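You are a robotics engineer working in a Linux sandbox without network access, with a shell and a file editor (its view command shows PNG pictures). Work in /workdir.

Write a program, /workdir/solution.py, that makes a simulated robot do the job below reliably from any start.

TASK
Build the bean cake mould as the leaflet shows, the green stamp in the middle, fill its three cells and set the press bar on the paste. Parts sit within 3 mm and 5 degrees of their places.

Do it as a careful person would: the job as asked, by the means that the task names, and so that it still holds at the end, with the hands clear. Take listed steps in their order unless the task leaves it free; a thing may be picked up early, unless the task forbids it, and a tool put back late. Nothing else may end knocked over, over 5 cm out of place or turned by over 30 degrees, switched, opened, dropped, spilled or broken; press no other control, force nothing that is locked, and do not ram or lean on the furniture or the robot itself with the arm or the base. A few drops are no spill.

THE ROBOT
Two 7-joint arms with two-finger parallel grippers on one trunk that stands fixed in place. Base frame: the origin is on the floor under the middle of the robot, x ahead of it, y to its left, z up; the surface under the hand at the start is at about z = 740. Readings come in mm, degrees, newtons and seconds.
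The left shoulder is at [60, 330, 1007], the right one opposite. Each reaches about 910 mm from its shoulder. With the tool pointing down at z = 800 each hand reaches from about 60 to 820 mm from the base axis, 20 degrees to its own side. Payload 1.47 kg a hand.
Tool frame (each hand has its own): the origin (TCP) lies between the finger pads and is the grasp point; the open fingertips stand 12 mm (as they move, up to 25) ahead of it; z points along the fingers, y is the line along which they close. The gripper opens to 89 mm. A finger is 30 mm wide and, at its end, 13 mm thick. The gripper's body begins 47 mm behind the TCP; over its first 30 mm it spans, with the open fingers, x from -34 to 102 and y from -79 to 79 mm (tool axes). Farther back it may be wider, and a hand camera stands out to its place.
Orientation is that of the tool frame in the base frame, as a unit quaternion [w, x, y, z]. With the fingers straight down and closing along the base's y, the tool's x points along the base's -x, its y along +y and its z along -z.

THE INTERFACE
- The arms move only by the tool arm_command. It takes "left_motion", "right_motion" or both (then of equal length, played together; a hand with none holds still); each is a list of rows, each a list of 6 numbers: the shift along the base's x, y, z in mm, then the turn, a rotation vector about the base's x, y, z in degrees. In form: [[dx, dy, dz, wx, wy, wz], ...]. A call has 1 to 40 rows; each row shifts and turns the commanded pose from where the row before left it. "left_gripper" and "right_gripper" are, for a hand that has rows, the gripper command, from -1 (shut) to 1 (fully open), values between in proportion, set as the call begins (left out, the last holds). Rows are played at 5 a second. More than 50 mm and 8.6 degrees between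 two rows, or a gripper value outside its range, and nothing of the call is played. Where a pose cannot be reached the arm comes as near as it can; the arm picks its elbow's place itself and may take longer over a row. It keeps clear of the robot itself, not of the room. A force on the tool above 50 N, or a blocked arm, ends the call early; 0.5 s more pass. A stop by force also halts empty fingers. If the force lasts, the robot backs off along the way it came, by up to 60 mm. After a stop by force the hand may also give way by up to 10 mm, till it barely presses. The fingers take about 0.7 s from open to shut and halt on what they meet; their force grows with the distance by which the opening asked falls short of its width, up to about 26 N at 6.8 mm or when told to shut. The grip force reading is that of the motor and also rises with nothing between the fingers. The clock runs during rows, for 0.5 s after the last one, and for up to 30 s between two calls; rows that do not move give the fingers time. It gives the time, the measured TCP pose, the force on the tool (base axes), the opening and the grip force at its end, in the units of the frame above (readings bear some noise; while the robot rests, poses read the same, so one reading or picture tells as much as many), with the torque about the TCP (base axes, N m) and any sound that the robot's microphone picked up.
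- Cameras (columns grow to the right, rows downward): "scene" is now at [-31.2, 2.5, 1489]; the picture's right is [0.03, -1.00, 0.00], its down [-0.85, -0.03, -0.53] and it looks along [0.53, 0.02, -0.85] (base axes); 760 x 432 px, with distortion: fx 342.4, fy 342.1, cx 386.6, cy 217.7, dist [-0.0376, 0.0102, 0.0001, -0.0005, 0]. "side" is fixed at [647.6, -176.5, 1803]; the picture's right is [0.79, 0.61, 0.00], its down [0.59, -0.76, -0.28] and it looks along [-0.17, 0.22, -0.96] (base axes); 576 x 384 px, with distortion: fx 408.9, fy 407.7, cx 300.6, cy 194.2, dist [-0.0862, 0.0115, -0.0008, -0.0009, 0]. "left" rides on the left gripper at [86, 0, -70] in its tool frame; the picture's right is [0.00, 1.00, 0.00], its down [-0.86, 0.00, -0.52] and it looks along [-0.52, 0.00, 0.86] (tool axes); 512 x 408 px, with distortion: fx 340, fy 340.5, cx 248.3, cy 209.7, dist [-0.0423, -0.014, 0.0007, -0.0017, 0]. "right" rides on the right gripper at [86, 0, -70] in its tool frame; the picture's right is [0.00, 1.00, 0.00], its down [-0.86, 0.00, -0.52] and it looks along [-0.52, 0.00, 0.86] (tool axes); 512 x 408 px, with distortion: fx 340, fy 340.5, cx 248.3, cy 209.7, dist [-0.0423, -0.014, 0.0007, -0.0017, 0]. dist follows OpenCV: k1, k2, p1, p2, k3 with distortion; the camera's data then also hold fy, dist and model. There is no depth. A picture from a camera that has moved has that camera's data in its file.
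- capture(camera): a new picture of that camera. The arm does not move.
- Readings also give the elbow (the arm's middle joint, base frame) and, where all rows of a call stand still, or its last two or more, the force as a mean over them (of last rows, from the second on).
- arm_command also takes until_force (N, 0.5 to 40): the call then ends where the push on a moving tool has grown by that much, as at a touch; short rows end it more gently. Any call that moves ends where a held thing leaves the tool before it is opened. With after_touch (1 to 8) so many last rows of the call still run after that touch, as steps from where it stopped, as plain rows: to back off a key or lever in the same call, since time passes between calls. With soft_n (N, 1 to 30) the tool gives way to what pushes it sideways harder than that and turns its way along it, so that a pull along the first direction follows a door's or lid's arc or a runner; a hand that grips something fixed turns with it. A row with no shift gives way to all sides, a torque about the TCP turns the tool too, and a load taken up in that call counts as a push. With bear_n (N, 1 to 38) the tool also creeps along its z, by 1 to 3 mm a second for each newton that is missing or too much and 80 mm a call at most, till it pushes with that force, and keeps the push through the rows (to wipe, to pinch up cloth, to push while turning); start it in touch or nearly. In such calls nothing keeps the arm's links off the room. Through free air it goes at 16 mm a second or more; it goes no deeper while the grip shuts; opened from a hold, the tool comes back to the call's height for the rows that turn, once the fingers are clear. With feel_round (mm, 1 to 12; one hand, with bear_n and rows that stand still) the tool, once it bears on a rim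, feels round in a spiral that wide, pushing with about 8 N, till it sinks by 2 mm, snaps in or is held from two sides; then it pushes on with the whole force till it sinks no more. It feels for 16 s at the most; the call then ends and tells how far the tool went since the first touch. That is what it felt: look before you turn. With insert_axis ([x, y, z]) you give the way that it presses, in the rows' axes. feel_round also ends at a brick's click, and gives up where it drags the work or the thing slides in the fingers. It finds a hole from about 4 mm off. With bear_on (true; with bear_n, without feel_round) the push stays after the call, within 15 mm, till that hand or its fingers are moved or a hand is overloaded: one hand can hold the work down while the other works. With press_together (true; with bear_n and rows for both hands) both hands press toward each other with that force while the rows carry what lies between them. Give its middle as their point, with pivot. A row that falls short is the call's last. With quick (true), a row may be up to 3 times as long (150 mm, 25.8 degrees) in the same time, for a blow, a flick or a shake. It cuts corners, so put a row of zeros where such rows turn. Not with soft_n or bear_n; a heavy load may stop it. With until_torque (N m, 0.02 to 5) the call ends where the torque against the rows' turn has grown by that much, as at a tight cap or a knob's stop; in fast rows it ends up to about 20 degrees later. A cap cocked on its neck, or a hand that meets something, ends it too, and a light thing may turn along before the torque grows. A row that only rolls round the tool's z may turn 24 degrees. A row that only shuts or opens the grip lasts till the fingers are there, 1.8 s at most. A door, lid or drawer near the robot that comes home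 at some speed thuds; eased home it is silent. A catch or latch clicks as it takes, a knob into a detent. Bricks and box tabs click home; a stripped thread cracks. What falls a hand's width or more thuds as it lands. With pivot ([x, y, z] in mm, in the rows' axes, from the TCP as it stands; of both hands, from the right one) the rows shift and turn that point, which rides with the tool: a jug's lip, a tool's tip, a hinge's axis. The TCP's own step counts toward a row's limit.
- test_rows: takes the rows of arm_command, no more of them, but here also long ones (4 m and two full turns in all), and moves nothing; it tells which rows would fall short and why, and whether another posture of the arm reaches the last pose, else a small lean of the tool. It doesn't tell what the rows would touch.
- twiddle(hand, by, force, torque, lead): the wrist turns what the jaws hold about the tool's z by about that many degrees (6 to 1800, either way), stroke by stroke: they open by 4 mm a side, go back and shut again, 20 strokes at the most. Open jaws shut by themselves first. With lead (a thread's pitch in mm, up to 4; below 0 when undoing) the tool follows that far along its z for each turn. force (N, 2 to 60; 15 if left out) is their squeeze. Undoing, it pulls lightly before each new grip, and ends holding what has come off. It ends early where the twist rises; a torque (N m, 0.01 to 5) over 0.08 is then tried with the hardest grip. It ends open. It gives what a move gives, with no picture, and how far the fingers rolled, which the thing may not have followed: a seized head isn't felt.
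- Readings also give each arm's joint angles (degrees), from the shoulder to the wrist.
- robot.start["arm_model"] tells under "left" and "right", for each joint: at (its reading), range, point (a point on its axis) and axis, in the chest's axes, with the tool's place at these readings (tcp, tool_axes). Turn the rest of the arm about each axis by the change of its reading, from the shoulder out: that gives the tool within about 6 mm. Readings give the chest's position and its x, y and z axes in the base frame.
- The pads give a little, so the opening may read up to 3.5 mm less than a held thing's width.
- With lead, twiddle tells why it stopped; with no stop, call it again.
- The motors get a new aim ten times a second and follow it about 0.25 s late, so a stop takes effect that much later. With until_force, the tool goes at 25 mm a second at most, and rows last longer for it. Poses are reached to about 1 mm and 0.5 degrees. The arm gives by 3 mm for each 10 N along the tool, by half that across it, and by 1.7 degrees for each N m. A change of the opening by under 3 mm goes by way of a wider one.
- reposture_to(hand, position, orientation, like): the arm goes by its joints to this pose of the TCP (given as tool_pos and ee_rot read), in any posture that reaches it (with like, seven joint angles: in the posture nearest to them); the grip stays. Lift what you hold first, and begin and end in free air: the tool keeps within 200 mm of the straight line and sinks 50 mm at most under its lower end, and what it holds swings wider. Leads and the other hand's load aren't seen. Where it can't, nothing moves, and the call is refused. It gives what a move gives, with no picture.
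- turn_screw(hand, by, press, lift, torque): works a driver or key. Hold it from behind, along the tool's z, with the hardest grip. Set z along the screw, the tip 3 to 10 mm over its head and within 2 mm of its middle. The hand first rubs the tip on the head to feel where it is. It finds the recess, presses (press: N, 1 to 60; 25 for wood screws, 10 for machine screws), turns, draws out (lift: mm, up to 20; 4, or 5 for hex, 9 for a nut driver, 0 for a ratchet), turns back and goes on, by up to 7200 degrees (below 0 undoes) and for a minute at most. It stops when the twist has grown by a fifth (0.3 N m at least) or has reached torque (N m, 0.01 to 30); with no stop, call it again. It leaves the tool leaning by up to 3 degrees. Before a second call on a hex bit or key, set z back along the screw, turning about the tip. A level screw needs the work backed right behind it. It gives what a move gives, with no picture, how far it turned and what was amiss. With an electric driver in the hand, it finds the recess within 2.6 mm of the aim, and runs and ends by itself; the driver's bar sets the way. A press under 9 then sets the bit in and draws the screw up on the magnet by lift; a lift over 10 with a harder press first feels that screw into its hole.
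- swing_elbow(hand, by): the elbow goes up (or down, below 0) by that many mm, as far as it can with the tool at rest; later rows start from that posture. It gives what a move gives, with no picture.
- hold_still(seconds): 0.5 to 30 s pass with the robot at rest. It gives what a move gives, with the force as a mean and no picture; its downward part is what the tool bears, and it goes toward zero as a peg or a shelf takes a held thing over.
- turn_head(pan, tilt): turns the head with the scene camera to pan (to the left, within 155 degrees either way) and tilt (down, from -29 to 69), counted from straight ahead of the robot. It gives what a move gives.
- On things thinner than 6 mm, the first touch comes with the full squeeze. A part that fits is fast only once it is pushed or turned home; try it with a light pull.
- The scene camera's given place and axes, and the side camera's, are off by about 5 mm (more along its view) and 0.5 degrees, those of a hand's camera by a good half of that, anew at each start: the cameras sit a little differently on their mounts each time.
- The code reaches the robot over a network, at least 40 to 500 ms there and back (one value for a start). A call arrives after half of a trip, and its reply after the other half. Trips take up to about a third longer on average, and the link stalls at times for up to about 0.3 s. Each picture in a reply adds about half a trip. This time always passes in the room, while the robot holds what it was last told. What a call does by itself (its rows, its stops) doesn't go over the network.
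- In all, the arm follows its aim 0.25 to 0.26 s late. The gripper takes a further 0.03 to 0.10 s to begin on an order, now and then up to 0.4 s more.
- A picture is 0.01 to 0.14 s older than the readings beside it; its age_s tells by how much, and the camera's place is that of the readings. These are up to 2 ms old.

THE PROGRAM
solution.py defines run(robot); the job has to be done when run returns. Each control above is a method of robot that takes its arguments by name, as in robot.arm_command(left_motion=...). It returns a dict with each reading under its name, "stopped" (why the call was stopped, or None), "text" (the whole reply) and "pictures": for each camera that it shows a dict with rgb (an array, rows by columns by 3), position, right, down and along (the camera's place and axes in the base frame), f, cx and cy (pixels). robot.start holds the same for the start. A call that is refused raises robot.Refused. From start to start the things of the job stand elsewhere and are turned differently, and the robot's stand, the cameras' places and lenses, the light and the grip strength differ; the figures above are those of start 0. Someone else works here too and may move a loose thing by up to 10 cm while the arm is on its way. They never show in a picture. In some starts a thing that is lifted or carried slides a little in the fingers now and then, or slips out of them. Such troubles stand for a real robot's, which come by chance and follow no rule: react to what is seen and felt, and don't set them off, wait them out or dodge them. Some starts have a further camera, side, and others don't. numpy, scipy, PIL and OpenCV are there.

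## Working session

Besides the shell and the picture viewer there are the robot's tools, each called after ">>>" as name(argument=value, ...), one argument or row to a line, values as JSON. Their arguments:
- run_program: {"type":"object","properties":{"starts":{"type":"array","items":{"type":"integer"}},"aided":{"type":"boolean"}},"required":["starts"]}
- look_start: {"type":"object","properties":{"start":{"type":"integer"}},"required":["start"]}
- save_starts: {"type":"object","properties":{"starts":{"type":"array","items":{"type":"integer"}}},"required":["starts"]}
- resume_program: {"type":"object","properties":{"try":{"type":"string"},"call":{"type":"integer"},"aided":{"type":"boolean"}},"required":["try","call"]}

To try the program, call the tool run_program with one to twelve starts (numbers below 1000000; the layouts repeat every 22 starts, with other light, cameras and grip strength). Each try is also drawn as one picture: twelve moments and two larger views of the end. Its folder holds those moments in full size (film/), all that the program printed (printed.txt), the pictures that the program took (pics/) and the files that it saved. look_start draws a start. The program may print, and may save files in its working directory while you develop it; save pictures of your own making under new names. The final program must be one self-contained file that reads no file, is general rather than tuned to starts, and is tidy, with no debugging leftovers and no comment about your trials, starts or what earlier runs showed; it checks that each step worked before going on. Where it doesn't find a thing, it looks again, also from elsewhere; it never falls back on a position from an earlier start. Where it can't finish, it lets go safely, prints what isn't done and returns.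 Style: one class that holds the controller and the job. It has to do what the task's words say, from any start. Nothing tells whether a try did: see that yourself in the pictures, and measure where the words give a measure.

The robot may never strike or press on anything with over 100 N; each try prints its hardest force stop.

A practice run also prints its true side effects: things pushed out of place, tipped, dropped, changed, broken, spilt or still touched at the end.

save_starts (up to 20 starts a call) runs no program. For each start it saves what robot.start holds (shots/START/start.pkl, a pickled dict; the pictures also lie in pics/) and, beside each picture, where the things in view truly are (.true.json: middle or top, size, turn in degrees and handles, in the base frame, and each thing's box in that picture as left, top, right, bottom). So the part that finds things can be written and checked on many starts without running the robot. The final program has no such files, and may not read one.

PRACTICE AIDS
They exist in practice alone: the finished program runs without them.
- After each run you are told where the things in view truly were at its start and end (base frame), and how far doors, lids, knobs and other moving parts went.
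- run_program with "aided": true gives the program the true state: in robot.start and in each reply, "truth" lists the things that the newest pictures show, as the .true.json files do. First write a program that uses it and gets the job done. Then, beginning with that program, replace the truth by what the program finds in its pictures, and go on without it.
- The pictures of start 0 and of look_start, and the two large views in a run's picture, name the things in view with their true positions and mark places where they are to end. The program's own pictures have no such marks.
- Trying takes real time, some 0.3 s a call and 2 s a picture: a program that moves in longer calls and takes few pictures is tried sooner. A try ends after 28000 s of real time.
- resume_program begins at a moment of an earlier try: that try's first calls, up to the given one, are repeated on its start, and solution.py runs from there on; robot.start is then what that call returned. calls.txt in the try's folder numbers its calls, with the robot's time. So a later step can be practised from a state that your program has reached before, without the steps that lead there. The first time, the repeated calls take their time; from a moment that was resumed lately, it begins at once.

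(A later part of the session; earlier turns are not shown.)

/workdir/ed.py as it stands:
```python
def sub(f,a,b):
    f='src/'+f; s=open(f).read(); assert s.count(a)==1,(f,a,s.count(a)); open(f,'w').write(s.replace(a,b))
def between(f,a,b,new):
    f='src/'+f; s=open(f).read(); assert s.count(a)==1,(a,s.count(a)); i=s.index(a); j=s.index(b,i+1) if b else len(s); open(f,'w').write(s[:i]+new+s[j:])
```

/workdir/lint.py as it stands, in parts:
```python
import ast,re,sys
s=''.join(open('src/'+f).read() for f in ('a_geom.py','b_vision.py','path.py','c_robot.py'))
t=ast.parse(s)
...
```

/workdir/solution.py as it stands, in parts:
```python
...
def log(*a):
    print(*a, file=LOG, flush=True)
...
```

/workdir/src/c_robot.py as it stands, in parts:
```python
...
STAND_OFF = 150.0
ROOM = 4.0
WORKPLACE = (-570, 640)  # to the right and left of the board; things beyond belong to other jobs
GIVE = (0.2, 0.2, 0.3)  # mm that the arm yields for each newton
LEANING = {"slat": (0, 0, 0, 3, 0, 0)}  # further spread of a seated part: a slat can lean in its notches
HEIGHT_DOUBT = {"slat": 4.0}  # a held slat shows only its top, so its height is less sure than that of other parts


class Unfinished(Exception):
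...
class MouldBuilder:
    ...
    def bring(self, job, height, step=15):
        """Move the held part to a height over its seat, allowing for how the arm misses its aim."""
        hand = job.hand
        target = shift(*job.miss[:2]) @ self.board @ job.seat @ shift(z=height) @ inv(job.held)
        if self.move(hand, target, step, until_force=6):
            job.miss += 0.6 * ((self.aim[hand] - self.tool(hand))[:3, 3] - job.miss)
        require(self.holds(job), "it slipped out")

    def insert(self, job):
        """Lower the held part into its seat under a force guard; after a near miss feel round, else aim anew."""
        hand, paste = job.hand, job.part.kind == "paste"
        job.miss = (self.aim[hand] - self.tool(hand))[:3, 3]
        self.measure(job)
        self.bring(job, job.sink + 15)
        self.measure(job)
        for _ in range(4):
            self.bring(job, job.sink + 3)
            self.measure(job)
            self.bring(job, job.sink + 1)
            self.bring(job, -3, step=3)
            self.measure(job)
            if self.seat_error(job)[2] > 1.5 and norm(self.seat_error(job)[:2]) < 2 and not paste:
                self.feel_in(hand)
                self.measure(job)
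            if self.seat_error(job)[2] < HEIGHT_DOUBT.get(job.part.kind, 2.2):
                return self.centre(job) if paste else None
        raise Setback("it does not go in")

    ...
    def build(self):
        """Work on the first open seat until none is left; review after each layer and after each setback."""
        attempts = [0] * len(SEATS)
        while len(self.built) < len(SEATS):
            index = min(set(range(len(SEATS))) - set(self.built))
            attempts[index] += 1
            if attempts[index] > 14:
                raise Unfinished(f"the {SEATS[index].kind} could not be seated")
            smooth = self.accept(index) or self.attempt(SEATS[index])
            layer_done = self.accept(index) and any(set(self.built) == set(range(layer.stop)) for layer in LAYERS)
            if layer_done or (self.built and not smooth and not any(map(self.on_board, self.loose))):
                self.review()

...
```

```bash
cd /workdir; cat src/b_vision.py
```

```text
# ---------------------------------------------------------------- pictures

RESTING = (5, 5, 0.05, 0.02, 0.02, 5)  # the spread of a pose that can only slide and turn on its support


def white_of(rgb, known=None):
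    """The colour of the white table in a picture: like a known white, or else like the brightest pixels."""
    pixels = rgb[::4, ::4].reshape(-1, 3)
    if known is None:
        known = np.median(pixels[pixels.max(1) >= np.percentile(pixels.max(1), 75)], axis=0)
    top, low = (pixels / known).max(1), (pixels / known).min(1)
    pale = (low > 0.87 * top) & (top > 0.65 * np.percentile(top, 97))
    return np.median(pixels[pale], axis=0) if pale.mean() > 0.04 else known


def colour_maps(rgb, white, scale):
    """For each colour of a part, how well each pixel fits it, from 0 to 1 (scale: pixels a mm)."""
    balanced = cv2.GaussianBlur(rgb, (0, 0), 0.7) / white.astype(np.float32)
    hue, saturation, value = cv2.split(cv2.cvtColor(balanced, cv2.COLOR_RGB2HSV))
    hue = np.where(hue > 300, hue - 360, hue)

    def within(channel, low, high, soft):
        return np.clip(np.minimum(channel - low, high - channel) / soft + 0.5, 0, 1)

    def morph(field, kind, size):
        return cv2.morphologyEx(field, kind, np.ones((int(size * scale) | 1,) * 2))

    tinted = within(saturation, 0.2, 2, 0.1) * within(value, 0.1, 9, 0.05)
    maps = {
        "tinted": tinted,
        "wood": within(saturation, 0.14, 2, 0.1) * within(value, 0.1, 9, 0.05) * within(hue, 3, 33, 4),
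        "pale wood": tinted * within(hue, 31, 44, 4) * within(saturation, 0, 0.68, 0.1),
        "yellow": within(saturation, 0.33, 2, 0.1) * within(hue, 43, 66, 4),
        "green": within(saturation, 0.12, 2, 0.08) * within(hue, 80, 175, 10),
        "red": tinted * within(hue, -25, 6, 4),
        "gilt": tinted * within(hue, 26, 72, 4),
        "rule": np.clip(20 * (cv2.blur(value, (7, 7)) - value), 0, 1),
    }
    maps["tan wood"] = maps["wood"] * (0.55 + 0.45 * within(hue, 24.5, 40, 3))
    blue = within(saturation, 0.065, 0.3, 0.04) * within(hue, 200, 250, 10) * within(value, 0.98, 9, 0.1)
    maps["tray"] = morph(np.maximum(blue, maps["yellow"]), cv2.MORPH_CLOSE, 25)
    # The stamps bear gilt patterns. The black one turns grey in glare, so its pattern stands for it.
    warm = tinted * within(hue, 0, 100, 4)
    for name in ("green", "red"):
        maps[name] = np.maximum(maps[name], warm * morph(morph(maps[name], cv2.MORPH_OPEN, 2), cv2.MORPH_CLOSE, 46))
    taken = np.maximum(morph(warm, cv2.MORPH_OPEN, 16), np.maximum(maps["green"], maps["red"]))
    pattern = morph(tinted * within(hue, 28, 55, 4) * (1 - morph(taken, cv2.MORPH_DILATE, 5)), cv2.MORPH_CLOSE, 15)
    between = pattern * (1 - morph(tinted, cv2.MORPH_DILATE, 2))
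    level, share = (cv2.blur(field, (int(50 * scale),) * 2) for field in (value * between, between))
    plate = morph(pattern, cv2.MORPH_DILATE, 28) * within(value - level / (share + 1e-5), -1, 0.13, 0.1) * (1 - tinted)
    dark = morph(within(value, -1, 0.35, 0.1) * within(saturation, -1, 0.3, 0.1), cv2.MORPH_OPEN, 9)
    grey = 0.2 * within(value, -1, 0.8, 0.1) * (1 - tinted)
    maps["black"] = np.max([morph(pattern, cv2.MORPH_DILATE, 5), plate, dark, grey], axis=0)
    return maps


def project(view, points):
    """Pixels of points given in the camera's frame, and whether each lies in the picture."""
    depth = np.maximum(points[..., 2], 1e-3)
    x, y = np.clip(points[..., 0] / depth, -2, 2), np.clip(points[..., 1] / depth, -2, 2)
    k1, k2, p1, p2 = view.distortion
    r = x * x + y * y
    gain = 1 + r * (k1 + k2 * r)
    u = view.focal[0] * (x * gain + 2 * p1 * x * y + p2 * (r + 2 * x * x)) + view.centre[0]
    v = view.focal[1] * (y * gain + 2 * p2 * x * y + p1 * (r + 2 * y * y)) + view.centre[1]
    rows, columns = view.rgb.shape[:2]
    inside = (depth > 10) & (r < 2.5) & (u > 3) & (v > 3) & (u < columns - 4) & (v < rows - 4)
    return np.stack([u, v], -1), inside


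def covered(view, solids):
    """The pixels that solids (pose, boxes, margin) cover."""
    mask = np.zeros(view.rgb.shape[:2], np.uint8)
    for where, boxes, margin in solids:
        for one in boxes:
            points = mapped(inv(view.pose) @ where, corners([one + [[-margin], [margin]]]))
            pixels = points[:, :2] / np.maximum(points[:, 2:], 5) * view.focal + view.centre
            if points[:, 2].max() > 5:
                cv2.fillConvexPoly(mask, cv2.convexHull(pixels.round().astype(np.int32)), 1)
    return mask > 0


def colour_at(view, field, points):
    """A map's values at points in the camera's frame; NaN outside the picture."""
    pixels, inside = project(view, points)
    pixels = np.where(inside[..., None], pixels + 0.5, 0).astype(np.int32)
    return np.where(inside, field[pixels[..., 1], pixels[..., 0]], np.nan)


def facing(edges, eye):
    """Which edges face the eye, which of them are contours, and the way out of the shape there."""
    sight = unit(eye - edges[:, 0])
    first, second = (sight * edges[:, 2]).sum(-1), (sight * edges[:, 3]).sum(-1)
    contour = first * second < 0
    outward = np.where(contour[..., None], np.abs(second)[..., None] * edges[:, 2]
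                       + np.abs(first)[..., None] * edges[:, 3], edges[:, 2] + edges[:, 3])
    return np.maximum(first, second) > 0, contour, unit(outward)


def outline_scores(views, fields, shape, poses):
    """For each pose, how well the part's colour fills its contour and ends there (at most 1)."""
    edges = shape.outline.astype(np.float32)
    total, seen, expected = np.zeros((3, len(poses)))
    for view, field in zip(views, fields):
        local = (inv(view.pose) @ poses).astype(np.float32)
        back, origin = local[:, :3, :3].transpose(0, 2, 1), local[:, None, :3, 3]
        _, contour, outward = facing(edges, -origin @ local[:, :3, :3])
        step = np.maximum(3.0, 1.5 * origin[..., 2:] / view.focal[0]).astype(np.float32) * outward
        inner = colour_at(view, field, (edges[:, 0] - step) @ back + origin)
        outer = colour_at(view, field, (edges[:, 0] + step) @ back + origin)
        known = contour & ~np.isnan(inner)
        total += np.where(known, inner * (1 - 0.7 * np.nan_to_num(outer, nan=0.3)), 0).sum(1)
        seen += known.sum(1)
        expected = np.maximum(expected, contour.sum(1))
    return total / np.maximum(seen, 0.5 * expected)


def visible_edges(view, shape, where, solids):
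    """Points, tangents, ways out and weights of the edge samples that show in a view (in the part's frame)."""
    eye = (inv(where) @ view.pose)[:3, 3]
    shown, contour, outward = facing(shape.edges, eye)
    sharp = (shape.edges[:, 2] * shape.edges[:, 3]).sum(1) < 0.8
    keep = contour | (shown & sharp & (shape.edges[:, 4, 0] < 4))
    keep &= project(view, mapped(inv(view.pose) @ where, shape.edges[:, 0]))[1]
    edges, contour, outward = shape.edges[keep], contour[keep], outward[keep]
    keep = ~hidden(shape.boxes, edges[:, 0], eye, -0.1)
    for other, boxes, margin in solids:
        to_other = inv(other) @ where
        keep &= ~hidden(boxes, mapped(to_other, edges[:, 0]), mapped(to_other, eye), margin)
    points = edges[:, 0] + edges[:, 4] * (outward - edges[:, 2] - edges[:, 3])
    weights = np.where(contour, 1.0, 0.5 / np.maximum(1, edges[:, 4, 0]))
    return points[keep], edges[keep, 1], outward[keep], weights[keep]


def find_edges(view, field, pixels, normals, contour, reach):
    """Offset along each normal to the likeliest edge within reach pixels, its strength, the brightness there.

    On a contour, an edge where the part's colour ends counts for more.
    """
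    offsets = np.arange(-reach - 1.75, reach + 1.76, 0.25)

    def along(image, aside):
        start = pixels + aside * normals[:, ::-1] * (-1, 1)
        grid = (start[:, None] + offsets[:, None] * normals[:, None]).astype(np.float32)
        return cv2.remap(image, grid, None, cv2.INTER_CUBIC, borderMode=cv2.BORDER_REPLICATE)

    profile, colour = sum(along(view.rgb, aside) for aside in (-1, 0, 1))[:, 3:-3] / 3, along(field, 0)
    slope = norm(profile[:, 4:] - profile[:, :-4], axis=2)
    before, middle, after, offsets = slope[:, :-2], slope[:, 1:-1], slope[:, 2:], offsets[6:-6]
    merit = ((middle > before) & (middle >= after)) * np.sqrt(middle) * np.exp(-(offsets / reach) ** 2)
    merit *= 1 + 2 * contour[:, None] * np.clip(colour[:, :-12] - colour[:, 12:], 0, 1)
    best = np.arange(len(merit)), merit.argmax(1)
    bend = np.minimum(before[best] - 2 * middle[best] + after[best], -1e-6)
    fraction = np.clip(0.5 * (before[best] - after[best]) / bend, -1, 1)
    return offsets[best[1]] + 0.25 * fraction, middle[best] * (merit[best] > 0), profile.max((1, 2))


def edge_equations(view, shape, where, frame, solids, reach):
    """Per edge sample: how it moves (px) per twist about the frame; offset, weight, strength, direction."""
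    points, tangents, outward, weights = visible_edges(view, shape, where, view.hand + solids)
    if not len(points):
        return np.zeros((0, 10))
    lengthwise = np.abs(tangents[:, 0]) > 0.9
    to_frame, to_camera = inv(frame) @ where, inv(view.pose) @ frame
    points, tangents, outward = mapped(to_frame, points), tangents @ to_frame[:3, :3].T, outward @ to_frame[:3, :3].T
    in_camera = mapped(to_camera, points)
    pixels = project(view, in_camera)[0]
    rates = np.stack([project(view, in_camera + 0.01 * axis)[0] - pixels for axis in to_camera[:3, :3].T], -1) * 100
    normals = unit((rates @ tangents[..., None])[..., 0])[:, ::-1] * (-1, 1)
    normals *= np.where(normals[:, None] @ rates @ outward[..., None] < 0, -1, 1)[:, 0]
    gradient = (normals[:, None] @ rates)[:, 0]
    reach = np.clip(max(reach, 0.7) * view.focal[0] / np.median(in_camera[:, 2]), 2, 16)
    offsets, strength, brightness = find_edges(view, view.maps[shape.colour], pixels, normals, weights == 1, reach)
    weights = weights * np.sqrt(np.clip((brightness - 30) / 50, 0.05, 1))
    return np.c_[gradient, np.radians(np.cross(points, gradient)), offsets, weights, strength, lengthwise]


def fit_edges(views, shape, guess, frame, spread, solids=(), reaches=(4, 2.5, 1.5, 0.8, 0.5)):
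    """Refine a pose on the edges, held to the guess by its spread (six values about the frame).

    Gives the pose and its support: the share of its edges that the pictures confirm, of those along
    its length or of the others, whichever is less.
    """
    stiffness = np.diag(1.0 / np.square(spread))
    where = guess
    for reach in reaches:
        rows = np.concatenate([edge_equations(view, shape, where, frame, list(solids), reach) for view in views])
        if len(rows) < 15:
            return guess, 0.0
        rates, offsets, weights, strength, lengthwise = rows[:, :6], *rows[:, 6:].T
        drift = twist_of(inv(frame) @ where @ inv(guess) @ frame)
        step = np.zeros(6)
        for tolerance in np.maximum(0.35, np.percentile(np.abs(offsets), 75) * np.array([2, 1, 0.7, 0.5, 0.35])):
            trust = 4 * weights * np.clip((strength - 3) / 20, 0, 1) / (1 + ((offsets - rates @ step) / tolerance) ** 2)
            step = np.linalg.solve(rates.T * trust @ rates + stiffness, rates.T * trust @ offsets - stiffness @ drift)
        where = frame @ pose(step[:3], step[3:]) @ inv(frame) @ where
    agrees = (np.abs(offsets - rates @ step) < np.maximum(1.1, 0.6 * norm(rates[:, :3], axis=1))) & (strength > 5)
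    confirmed_weight, all_weight = (np.bincount(lengthwise.astype(int), weights ** 2 * some, 2) for some in (agrees, 1))
    overall = confirmed_weight.sum() / (all_weight.sum() + 2)
    return where, np.min((confirmed_weight + 3 * overall) / (all_weight + 3))


def colour_fields(views, colour, solids=()):
    """Each view's map of a colour, NaN where the hand or one of the solids covers it."""
    return [np.where(covered(view, view.hand + list(solids)), np.nan, view.maps[colour]) for view in views]


def twist_poses(twists):
    moves = np.tile(np.eye(4), (len(twists), 1, 1))
    moves[:, :3, :3] = Rotation.from_rotvec(twists[:, 3:], degrees=True).as_matrix()
    moves[:, :3, 3] = twists[:, :3]
    return moves


def grid_poses(start, frame, *steps):
    """The start pose moved about the frame by each combination of the steps (x, y, z and turns)."""
    return frame @ twist_poses(np.stack(np.meshgrid(*steps), -1).reshape(-1, 6).astype(float)) @ inv(frame) @ start


def steps(span, step):
    return np.arange(-span, span + step / 2, step)


def in_colour(views, fields, points):
    """Whether a point shows the colour in some view, and another colour in none."""
    values = np.array([colour_at(view, field, mapped(inv(view.pose), points)) for view, field in zip(views, fields)])
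    return (values > 0.4).any(0), ~(values < 0.15).any(0)


def table_poses(views, fields, shape, zone, step):
    """Poses of a part standing in a zone (a box) that the colour in the views leaves possible."""
    size = np.ptp(shape.hull, axis=0)
    x, y = np.meshgrid(*(np.arange(low, high, step) for low, high in zone.T[:2]))
    places = np.c_[x.ravel(), y.ravel(), np.full(x.size, zone[0, 2] + shape.middle[2])]
    places = places[np.logical_and(*in_colour(views, fields, places))]
    poses = []
    for yaw in np.arange(0, 90 if size[0] == size[1] else 180, min(7.5, 90 * step / size[0])):
        turned = spin(z=yaw) @ shift(*-shape.middle)
        keep = places
        for reach in (0.4, -0.4, 0.2, -0.2):
            keep = keep[in_colour(views, fields, keep + reach * size[0] * turned[:3, 0])[1]]
        beside = [in_colour(views, fields, keep + side * 1.5 * norm(size[1:]) * turned[:3, 1]) for side in (-1, 1)]
        keep = keep[~np.all(beside, axis=(0, 1))]
        some = np.tile(turned, (len(keep), 1, 1))
        some[:, :3, 3] += keep
        poses.append(some)
    return np.concatenate(poses)


def best_poses(views, fields, shape, poses, count, apart, least):
    """The best scoring poses, no two with both their ends nearer to each other than apart."""
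    scores = np.concatenate([np.zeros(0)] + [outline_scores(views, fields, shape, poses[i:i + 2000])
                                             for i in range(0, len(poses), 2000)])
    middles = poses[:, :3, :3] @ shape.middle + poses[:, :3, 3]
    axes = poses[:, :3, 0] * (shape.hull[1, 0] - shape.hull[1, 1])
    found = []
    while len(found) < count and scores.max(initial=0) > least:
        best = scores.argmax()
        found.append(poses[best])
        swing = np.minimum(norm(axes - axes[best], axis=1), norm(axes + axes[best], axis=1))
        scores[norm(middles - middles[best], axis=1) + swing < apart] = 0
    return found


def likeliest(fits, expected):
    """Of several fits (pose, support) the one with the most support; of like ones, the nearest to a pose."""
    return max(fits, key=lambda fit: fit[1] - 0.008 * norm(twist_of(inv(expected) @ fit[0])))


def best_fit(views, shape, guesses, spread, solids, reaches=(4, 2.5, 1.5, 0.8, 0.5)):
    """The likeliest edge fit from several guesses, the first of them the expected pose; and its support."""
    return likeliest([fit_edges(views, shape, guess, guess @ shift(*shape.middle), spread, solids, reaches)
                      for guess in guesses], guesses[0])


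def fit_near(views, shape, guess, solids, span, turn, spread=RESTING):
    """Search and fit a part within span mm and turn degrees of a guess, in the plane that it rests on."""
    if shape.colour == "yellow":
        spread = np.maximum(spread, (0, 0, 2, 0, 0, 0))  # paste may lie on the tray
    fields = colour_fields(views, shape.colour, solids)
    frame = shift(*mapped(guess, shape.middle))
    across, round_z = steps(span, max(1.0, span / 7)), steps(turn, turn / 4)
    poses = grid_poses(guess, frame, across, across, 0, 0, 0, round_z)
    guesses = [guess] + best_poses(views, fields, shape, poses, 3, 4, 0.3)
    if shape.hull[1, 0] > 50:
        guesses += [guesses[:2][-1] @ shift(along) for along in (-12, -6, 6, 12)]
    return best_fit(views, shape, guesses, spread, solids)


def find_parts(views, kind, zone, solids, count):
    """Poses of up to count parts of a kind that stand upright in a zone, the clearest first."""
    def free(where, others):
        return all(box_distance(boxes, mapped(inv(other) @ where, shape.points)) > margin - 3
                   for other, boxes, margin in others)

    shape = SHAPES[kind]
    fields = colour_fields(views, shape.colour, solids)
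    guesses = best_poses(views, fields, shape, table_poses(views, fields, shape, zone, 5.0), 10 * count + 5, 22, 0.4)
    found, clear = [], []
    for guess in islice((guess for guess in guesses if free(guess, clear)), 2 * count + 3):
        where, support = fit_near(views, shape, guess, solids, 4, 6)
        score = support * outline_scores(views, fields, shape, where[None])[0]
        if support > 0.6 and score > 0.4 and face_agrees(views, shape, where):
            found.append((score, where))
        if support > 0.8 and score > 0.55:
            clear.append((where, shape.boxes, 3))
    kept = []
    for _, where in sorted(found, key=lambda one: -one[0]):
        if free(where, kept + solids):
            kept.append((where, shape.boxes, 3))
    return [where for where, _, _ in kept[:count]]


def face_agrees(views, shape, where):
    """For a stamp, whether its gilt pattern shows just if the pose has it face up."""
    if shape.colour not in ("green", "red", "black") or abs(where[2, 2]) < 0.5:
        return True
    face = mapped(where, np.array(list(product(steps(16, 2), steps(16, 2), [14]))))
    gilt = np.array([colour_at(view, view.maps["gilt"], mapped(inv(view.pose), face)) for view in views])
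    return (np.nansum(gilt) > 0.08 * np.isfinite(gilt).sum()) == (where[2, 2] > 0)


def find_fallen(views, shape, last, things, scatter=70):
    """The pose of a part that lies in any way, on anything, round its last pose; None if it does not show."""
    things = [(other, where @ shift(25) if other is LEAFLET else where) for other, where in things]
    solids = [(where, other.boxes, -0.5) for other, where in things]
    fields = colour_fields(views, shape.colour)
    heights = height_map(things, mapped(last, shape.middle))
    core = np.concatenate([box_edges(one + [[2], [-2]], step=14.0)[:, 0] for one in shape.boxes])
    random = np.random.default_rng(0)

    def misfit(poses):
        """How much each pose floats in the air or reaches into other things."""
        points = core @ poses[:, :3, :3].transpose(0, 2, 1) + poses[:, None, :3, 3]
        above = points[..., 2] - heights(points)
        return 0.02 * np.maximum(0, above.min(1) - 7) + 1.5 * (above < -3.5).mean(1)

    def scores(poses):
        return outline_scores(views, fields, shape, poses) - misfit(poses)

    def turned(poses, turns):
        return poses @ shift(*shape.middle) @ turns @ shift(*-shape.middle)

    def rated(guesses):
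        where, support = best_fit(views, shape, guesses, (5, 5, 5, 10, 10, 10), solids)
        where, support = best_fit(views, shape, [where], (5, 5, 5, 10, 10, 10), solids)
        sound = misfit(where[None])[0] < 0.3 and face_agrees(views, shape, where)
        return sound * (support + 0.5 * scores(where[None])[0]), support * sound, where

    places = random.normal(mapped(last, shape.middle), scatter, (300000, 3))
    places[:, 2] = heights(places) + random.uniform(0, 45, len(places))
    places = places[np.logical_and(*in_colour(views, fields, places))]
    if not len(places):
        return None
    found = []
    for rest in RESTS:
        twists = np.c_[random.choice(places, 8000), np.zeros((8000, 2)), random.normal(yaw_of(last), 15, 8000)]
        twists[::2, 5] = random.uniform(-180, 180, 4000)
        leans = twist_poses(random.normal(0, (0, 0, 0, 10, 7, 0), (8000, 6)))
        poses = turned(twist_poses(twists) @ rest @ shift(*-shape.middle), leans)
        for keep, spread in ((120, 4), (60, 3), (30, 2), (15, 2), (8, 1), (4, 1)):
            poses = poses[np.argsort(-np.concatenate([scores(some) for some in np.array_split(poses, 4)]))[:keep]]
            nudges = twist_poses(random.normal(0, spread, (1200, 6)))
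            poses = np.r_[poses, turned(np.repeat(poses, 1200 // keep, 0), nudges)]
        found.append(rated(poses[:4]))
    for count, turns in ((2, RESTS[1:]), (1, [spin(x=roll) for roll in (0, -20, 20)])):
        for _, _, where in sorted(found, key=lambda one: -one[0])[:count]:
            found += [rated([turned(where, turn)]) for turn in turns]
    _, support, where = max(found, key=lambda one: one[0])
    if shape.colour == "yellow" and where[2, 2] < -0.3:
        where = turned(where, spin(x=180))
    return where if support > 0.55 else None


def confirmed(views, shape, where, solids):
    """Whether two of the views each show a part plainly at a pose."""
    def shows(view):
        middle = mapped(inv(view.pose) @ where, shape.middle)
        return project(view, middle)[1] and fit_edges([view], shape, where, where, [0.01] * 6, solids, [0.7])[1] > 0.65
    return sum(map(shows, views)) >= 2


def find_leaflet(views, board):
    """The leaflet's pose behind the board, or None; it is known by its brown drawings and measured by its rules."""
    def search(guess, colour, marks, blanks, spans, step):
        across, up = np.concatenate([marks, blanks]).T
        points = mapped(spin(y=LEAFLET_SLOPE), np.c_[0 * up, across, up])
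        signs = np.repeat([1, -1], [len(marks), len(blanks)])
        poses = grid_poses(guess, guess, *(steps(span, step) for span in spans[:2]), 0, 0, 0, steps(spans[2], step / 2))
        scores = 0
        for view, field in zip(views, colour_fields(views, colour)):
            local = inv(view.pose) @ poses
            values = colour_at(view, field, points @ local[:, :3, :3].transpose(0, 2, 1) + local[:, None, :3, 3])
            scores = scores + np.nansum((2 * values - 1) * signs, axis=1) / len(points)
        return poses[scores.argmax()], scores.max()

    drawings = np.c_[[147, 49, -49, -147] * 2, [196] * 4 + [60, 60, 78, 72]][:, None]
    drawn = (drawings + [(0, -8), (-28, -8), (28, 0), (-12, -12), (12, -5), (0, 8)]).reshape(-1, 2)
    blank = (drawings + [(0, 45), (0, -38), (-49, 25), (49, -25), (-49, -35), (49, 40)]).reshape(-1, 2)
    where = shift(board[0, 3] + 260, board[1, 3], TABLE_Z)
    for spans, step in (((180, 300, 30), 12), ((15, 24, 7.5), 3)):
        where, score = search(where, "wood", drawn, blank, spans, step)
    if score < 0.5:
        return None
    ruled = np.array([*product(steps(190, 20), (1, 10.5, 142)), *product(steps(200, 100), range(20, 140, 15))])
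    for spans, step in (((26, 16, 5), 2), ((2, 2, 1), 0.5)):
        where, _ = search(where, "rule", ruled, ruled + (4, 4), spans, step)
    return where


# ---------------------------------------------------------------- the arm

WRIST_LENGTH, WRIST_REACH = 246.0, 725.0


def arm_forward(arm, angles):
    """The tool's pose in the chest's frame, and how it moves (mm, degrees) per degree of each joint."""
    axes, points = np.array(arm["axis"]), np.array(arm["point"])
    turns = Rotation.from_rotvec(axes * (angles - arm["at"])[:, None], degrees=True).as_matrix()
    rotation, offset = np.eye(3), np.zeros(3)
    for i, turn in enumerate(turns):
        offset = offset + rotation @ (points[i] - turn @ points[i])
        rotation = rotation @ turn
        axes[i], points[i] = rotation @ axes[i], rotation @ points[i] + offset
    tool = shift(*rotation @ arm["tcp"] + offset)
    tool[:3, :3] = rotation @ np.array(arm["tool_axes"]).T
    return tool, np.c_[np.radians(np.cross(axes, tool[:3, 3] - points)), axes].T


def arm_posture(arm, target):
    """Joint angles that reach a pose in the chest's frame with the elbow high and bent, or None."""
    limits = np.array(arm["range"]) + (8, -8)
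    limits[3] = (40, 177)
    radial = target[:3, 3] - arm["point"][0]
    if norm(radial - WRIST_LENGTH * target[:3, 2]) > WRIST_REACH:
        return None
    guess = np.array([np.degrees(np.arctan2(radial[1], radial[0])) * arm["axis"][0][2], 10, 0, 100, 0, 65, 0])
    tool, rates = arm_forward(arm, guess)
    roll = (turn_of(target @ inv(tool)) @ rates[3:, 6] + 180) % 360 - 180
    for last in [roll] + [roll - 360 * np.sign(roll)] * int(abs(roll) > 140):
        angles = np.r_[guess[:6], last]
        for _ in range(24):
            tool, rates = arm_forward(arm, angles)
            error = np.r_[target[:3, 3] - tool[:3, 3], turn_of(target @ inv(tool))]
            beyond = np.clip(angles, *limits.T) - angles
            rows = np.r_[rates, np.diag(3.0 * (beyond != 0)), 0.02 * np.eye(7)[2:3], 0.05 * np.eye(7)]
            step = np.linalg.lstsq(rows, np.r_[error, 3 * beyond, -0.02 * angles[2], np.zeros(7)], rcond=None)[0]
            angles = angles + step * min(1, 20 / np.abs(step).max())
            reached = np.abs(error).max() < 0.7
            if np.abs(step).max() < (0.2 if reached else 0.02):
                break
        if reached and np.abs(beyond).max() < 2 and abs(angles[2]) < 75:
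            return angles
    return None
```

```bash
cd /workdir; cp -r src src_bak9; cat src/path.py; cat lint.py; python3 - <<'E'
from ed import *
sub('c_robot.py','''        for _ in range(4):
            self.bring(job, job.sink + 3)''','''        for _ in range(DESCENTS.get(job.part.kind, 4)):
            self.bring(job, job.sink + 3)''')
sub('c_robot.py','''than that of other parts
''','''than that of other parts
DESCENTS = {"slat": 2}  # a slat that keeps catching can tip a rail over, so the rails are looked at sooner
''')
sub('c_robot.py','if attempts[index] > 14:','if attempts[index] > MOST_ATTEMPTS:')
sub('c_robot.py','ROOM = 4.0\n','ROOM = 4.0\nMOST_ATTEMPTS = 20\n')
E
cat src/a_geom.py src/b_vision.py src/path.py src/c_robot.py > solution.py; python3 lint.py; wc -l solution.py
```

```text
def straight_path(start, end, step):
    """Poses from start (left out) to end, no farther apart than a step and 8 degrees."""
    turn, travel = turn_of(inv(start) @ end), end[:3, 3] - start[:3, 3]
    count = int(np.ceil(max(1, norm(travel) / step, norm(turn) / 8)))
    return [shift(*share * travel) @ start @ spin(*share * turn) for share in np.arange(1, count + 1) / count]


def path_through(poses, step=35.0):
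    return [one for start, end in zip(poses, poses[1:]) if not np.allclose(start, end)
            for one in straight_path(start, end, step)]


def rows_between(poses):
    return [np.r_[(after - before)[:3, 3], turn_of(after @ inv(before))].tolist()
            for before, after in zip(poses, poses[1:])]


def nearest_on_path(poses, tool):
    """Where on a path a stopped tool's commanded pose lies; the tool's own pose if it is far off."""
    fine = [poses[0]] + path_through(poses, 0.25)
    offsets = [norm((p - tool)[:3, 3]) + 50 * norm((p - tool)[:3, :3]) for p in fine]
    return fine[np.argmin(offsets)] if min(offsets) < 5 else tool


# ---------------------------------------------------------------- grips and seats

def make_grips(yaws, width, top, depth, offsets, leans, cants, extra_cost=0.0):
    """Ways to hold a part by its sides, the fingers' lowest corner at a depth under its top.

    A lean is about the closing line, a cant across it. As canted pads close, a thin part tilts
    with them; a wide one stays askew between them.
    """
    grips = []
    for yaw, offset, lean, cant in product(yaws, offsets, leans, cants):
        inside = (depth - 15 * np.sin(np.radians(abs(lean)))) / np.cos(np.radians(lean))
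        middle = shift(offset, 0, top - depth / 2) @ spin(z=yaw)
        fingers = shift(z=depth / 2) @ spin(y=180 - lean) @ shift(z=inside - tip_reach(width))
        slope, tilts = np.sin(np.radians(abs(cant))), cant != 0 and width < 2 * depth
        rise = max(0.0, width / 2 * slope - (top - depth / 2) * (1 - np.cos(np.radians(cant))))
        take = shift(z=rise) @ middle @ spin(x=cant) @ fingers
        if width * slope < depth:
            grips.append(SimpleNamespace(
                width=width, take=take, hold=middle @ fingers if tilts else take, tilts=tilts,
                opening=round(min(FULL_OPENING, width + 9 + 1.5 * depth * slope)),
                release=round(width + (4 if width < 20 else 7)),
                cost=extra_cost + abs(offset) / 4 + max(-0.6 * lean, lean) + 2.5 * abs(cant)))
    return grips


def either_way(*values):
    return [0, *values, *(-value for value in values)]


QUARTERS, HALVES = (0, 90, 180, 270), (0, 180)
STAMP_GRIPS = make_grips(QUARTERS, 47, 14, 6.5, [0], either_way(6, 12), [0])
GRIPS = {
    "green stamp": STAMP_GRIPS, "red stamp": STAMP_GRIPS, "black stamp": STAMP_GRIPS,
    "rail": make_grips(HALVES, 12, 35, 17, either_way(20, 45), either_way(10, 20), either_way(12, 24)),
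    "slat": make_grips(HALVES, 10, 30, 16, either_way(7), either_way(10, 18, 24, 30, 36), either_way(12, 22, 32)),
    "paste": make_grips(QUARTERS, 42, 34, 12, [0], either_way(8, 16, 23, 30), either_way(8)),
    "press bar": (make_grips(HALVES, 22, 50, 20, [0], either_way(10, 20), either_way(6, 12))
                  + make_grips((90, 270), 80, 50, 20, [0], either_way(10, 20), [0], extra_cost=20)),
}


def all_round_grips(blocks, axes):
    """Ways to take a part that rests on any side, by one of its blocks, closing along one of its axes."""
    grips = []
    for block, rest, yaw in product(blocks, RESTS, QUARTERS):
        frame = shift(*block.mean(0)) @ inv(rest) @ spin(z=yaw)
        _, width, height = np.abs(frame[:3, :3].T @ np.ptp(block, axis=0)).round()
        if "xyz"[np.abs(frame[:3, 1]).argmax()] in axes:
            depth = min(height - 2.5, 17)
            for grip in make_grips([0], width, height, depth, [0], either_way(15, 30, 45), either_way(12)):
                grip.hold, grip.take = (frame @ shift(z=-height / 2) @ tool for tool in (grip.hold, grip.take))
                grips.append(grip)
    return grips


ANY_GRIPS = {
    **{kind: all_round_grips([SHAPES[kind].hull], "xy") for kind in GRIPS if "stamp" in kind},
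    "rail": all_round_grips([box((x - 20, x + 20), 6, (0, 35)) for x in (-60, 0, 60)], "yz"),
    "slat": all_round_grips([box((x - 15, x + 15), 5, (0, 30)) for x in (-40, 0, 40)], "yz"),
    "paste": all_round_grips([SHAPES["paste"].hull], "xyz"),
    "press bar": all_round_grips([box((x - 22, x + 22), 22, (0, 26)) for x in (-60, 60)], "yz"),
}


def press_grips(shape, where):
    """Ways to press on the top of a part with the lowest edge of the shut fingers."""
    heights = height_map([(shape, where)], where[:3, 3])
    for along, heading, lean in product(either_way(0.7), range(0, 360, 45), either_way(20, 40, 56)):
        point = mapped(where, shape.middle + (along * shape.hull[1, 0], 0, 0))
        point[2] = heights(point)
        tool = inv(where) @ tool_pose(point, heading, lean) @ shift(-15 * np.sign(lean), 0, -tip_reach(0))
        yield SimpleNamespace(hold=tool, take=tool, opening=0, release=0, cost=abs(lean) / 2 + 20 * abs(along))


def make_seat(kind, x, y, z, sink, turns, yaw=0.0, play=1.9):
    """A place on the board: how far the part sinks into it, the turns under which it fits alike, its play there."""
    places = [shift(x, y, z) @ spin(z=yaw + turn) for turn in turns]
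    return SimpleNamespace(kind=kind, places=places, sink=sink, play=play)


def make_job(part=None, hand=None, grip=None, cost=np.inf, seat=None, sink=0):
    """One trip of a hand with a part: to a seat (a pose on the board) or, without one, to a free place."""
    return SimpleNamespace(part=part, hand=hand, grip=grip, cost=cost, seat=seat, sink=sink,
                           held=grip and inv(grip.hold), origin=None, helper=None, meeting=None, drag=None)


# In the leaflet's order. The board's x points to the robot's left.
STAMP_PLACES = {"green stamp": 0, "red stamp": 60, "black stamp": -60}
SEATS = ([make_seat(kind, x, 0, 21, 5, QUARTERS) for kind, x in STAMP_PLACES.items()]
         + [make_seat("rail", 0, y, 21, 5, HALVES) for y in (-31, 31)]
         + [make_seat("slat", x, 0, 26, 30, HALVES, yaw=90) for x in (90, -90, 30, -30)]
         + [make_seat("paste", x, 0, 36, 20, QUARTERS) for x in (0, 60, -60)]
         + [make_seat("press bar", 0, 0, 70, 42, HALVES, play=2.9)])
LAYERS = (range(0, 3), range(3, 5), range(5, 9), range(9, 12), range(12, 13))
import ast,re,sys
s=''.join(open('src/'+f).read() for f in ('a_geom.py','b_vision.py','path.py','c_robot.py'))
t=ast.parse(s)
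names=set()
for n in ast.walk(t):
    if isinstance(n,(ast.FunctionDef,ast.ClassDef)): names.add(n.name)
    elif isinstance(n,ast.Name) and isinstance(n.ctx,ast.Store): names.add(n.id)
    elif isinstance(n,ast.alias): names.add(n.asname or n.name)
    elif isinstance(n,ast.Attribute) and isinstance(n.ctx,ast.Store): names.add(n.attr)
    elif isinstance(n,ast.arg): names.add(n.arg)
print('once:',[n for n in names if len(re.findall(r'\b'+n+r'\b',s))<2])
for f in ast.walk(t):
    if isinstance(f,ast.FunctionDef):
        st={n.id for n in ast.walk(f) if isinstance(n,ast.Name) and isinstance(n.ctx,ast.Store)}|{a.arg for a in f.args.args}
        ld={n.id for n in ast.walk(f) if isinstance(n,ast.Name) and isinstance(n.ctx,ast.Load)}
        u=st-ld-{'_','self'}
        if u: print(f.name,u)
L=s.split('\n'); print(len(L),'lines; >120:',sum(len(l)>120 for l in L))
for i,l in enumerate(L):
    if len(l)>120: print(i+1,len(l),l.strip()[:200])
once: ['__init__']
1705 lines; >120: 0
1704 solution.py
```

```bash
cd /workdir; cp solution.py final_v3.py; grep -c "truth\|log(" solution.py
```

```text
0
```

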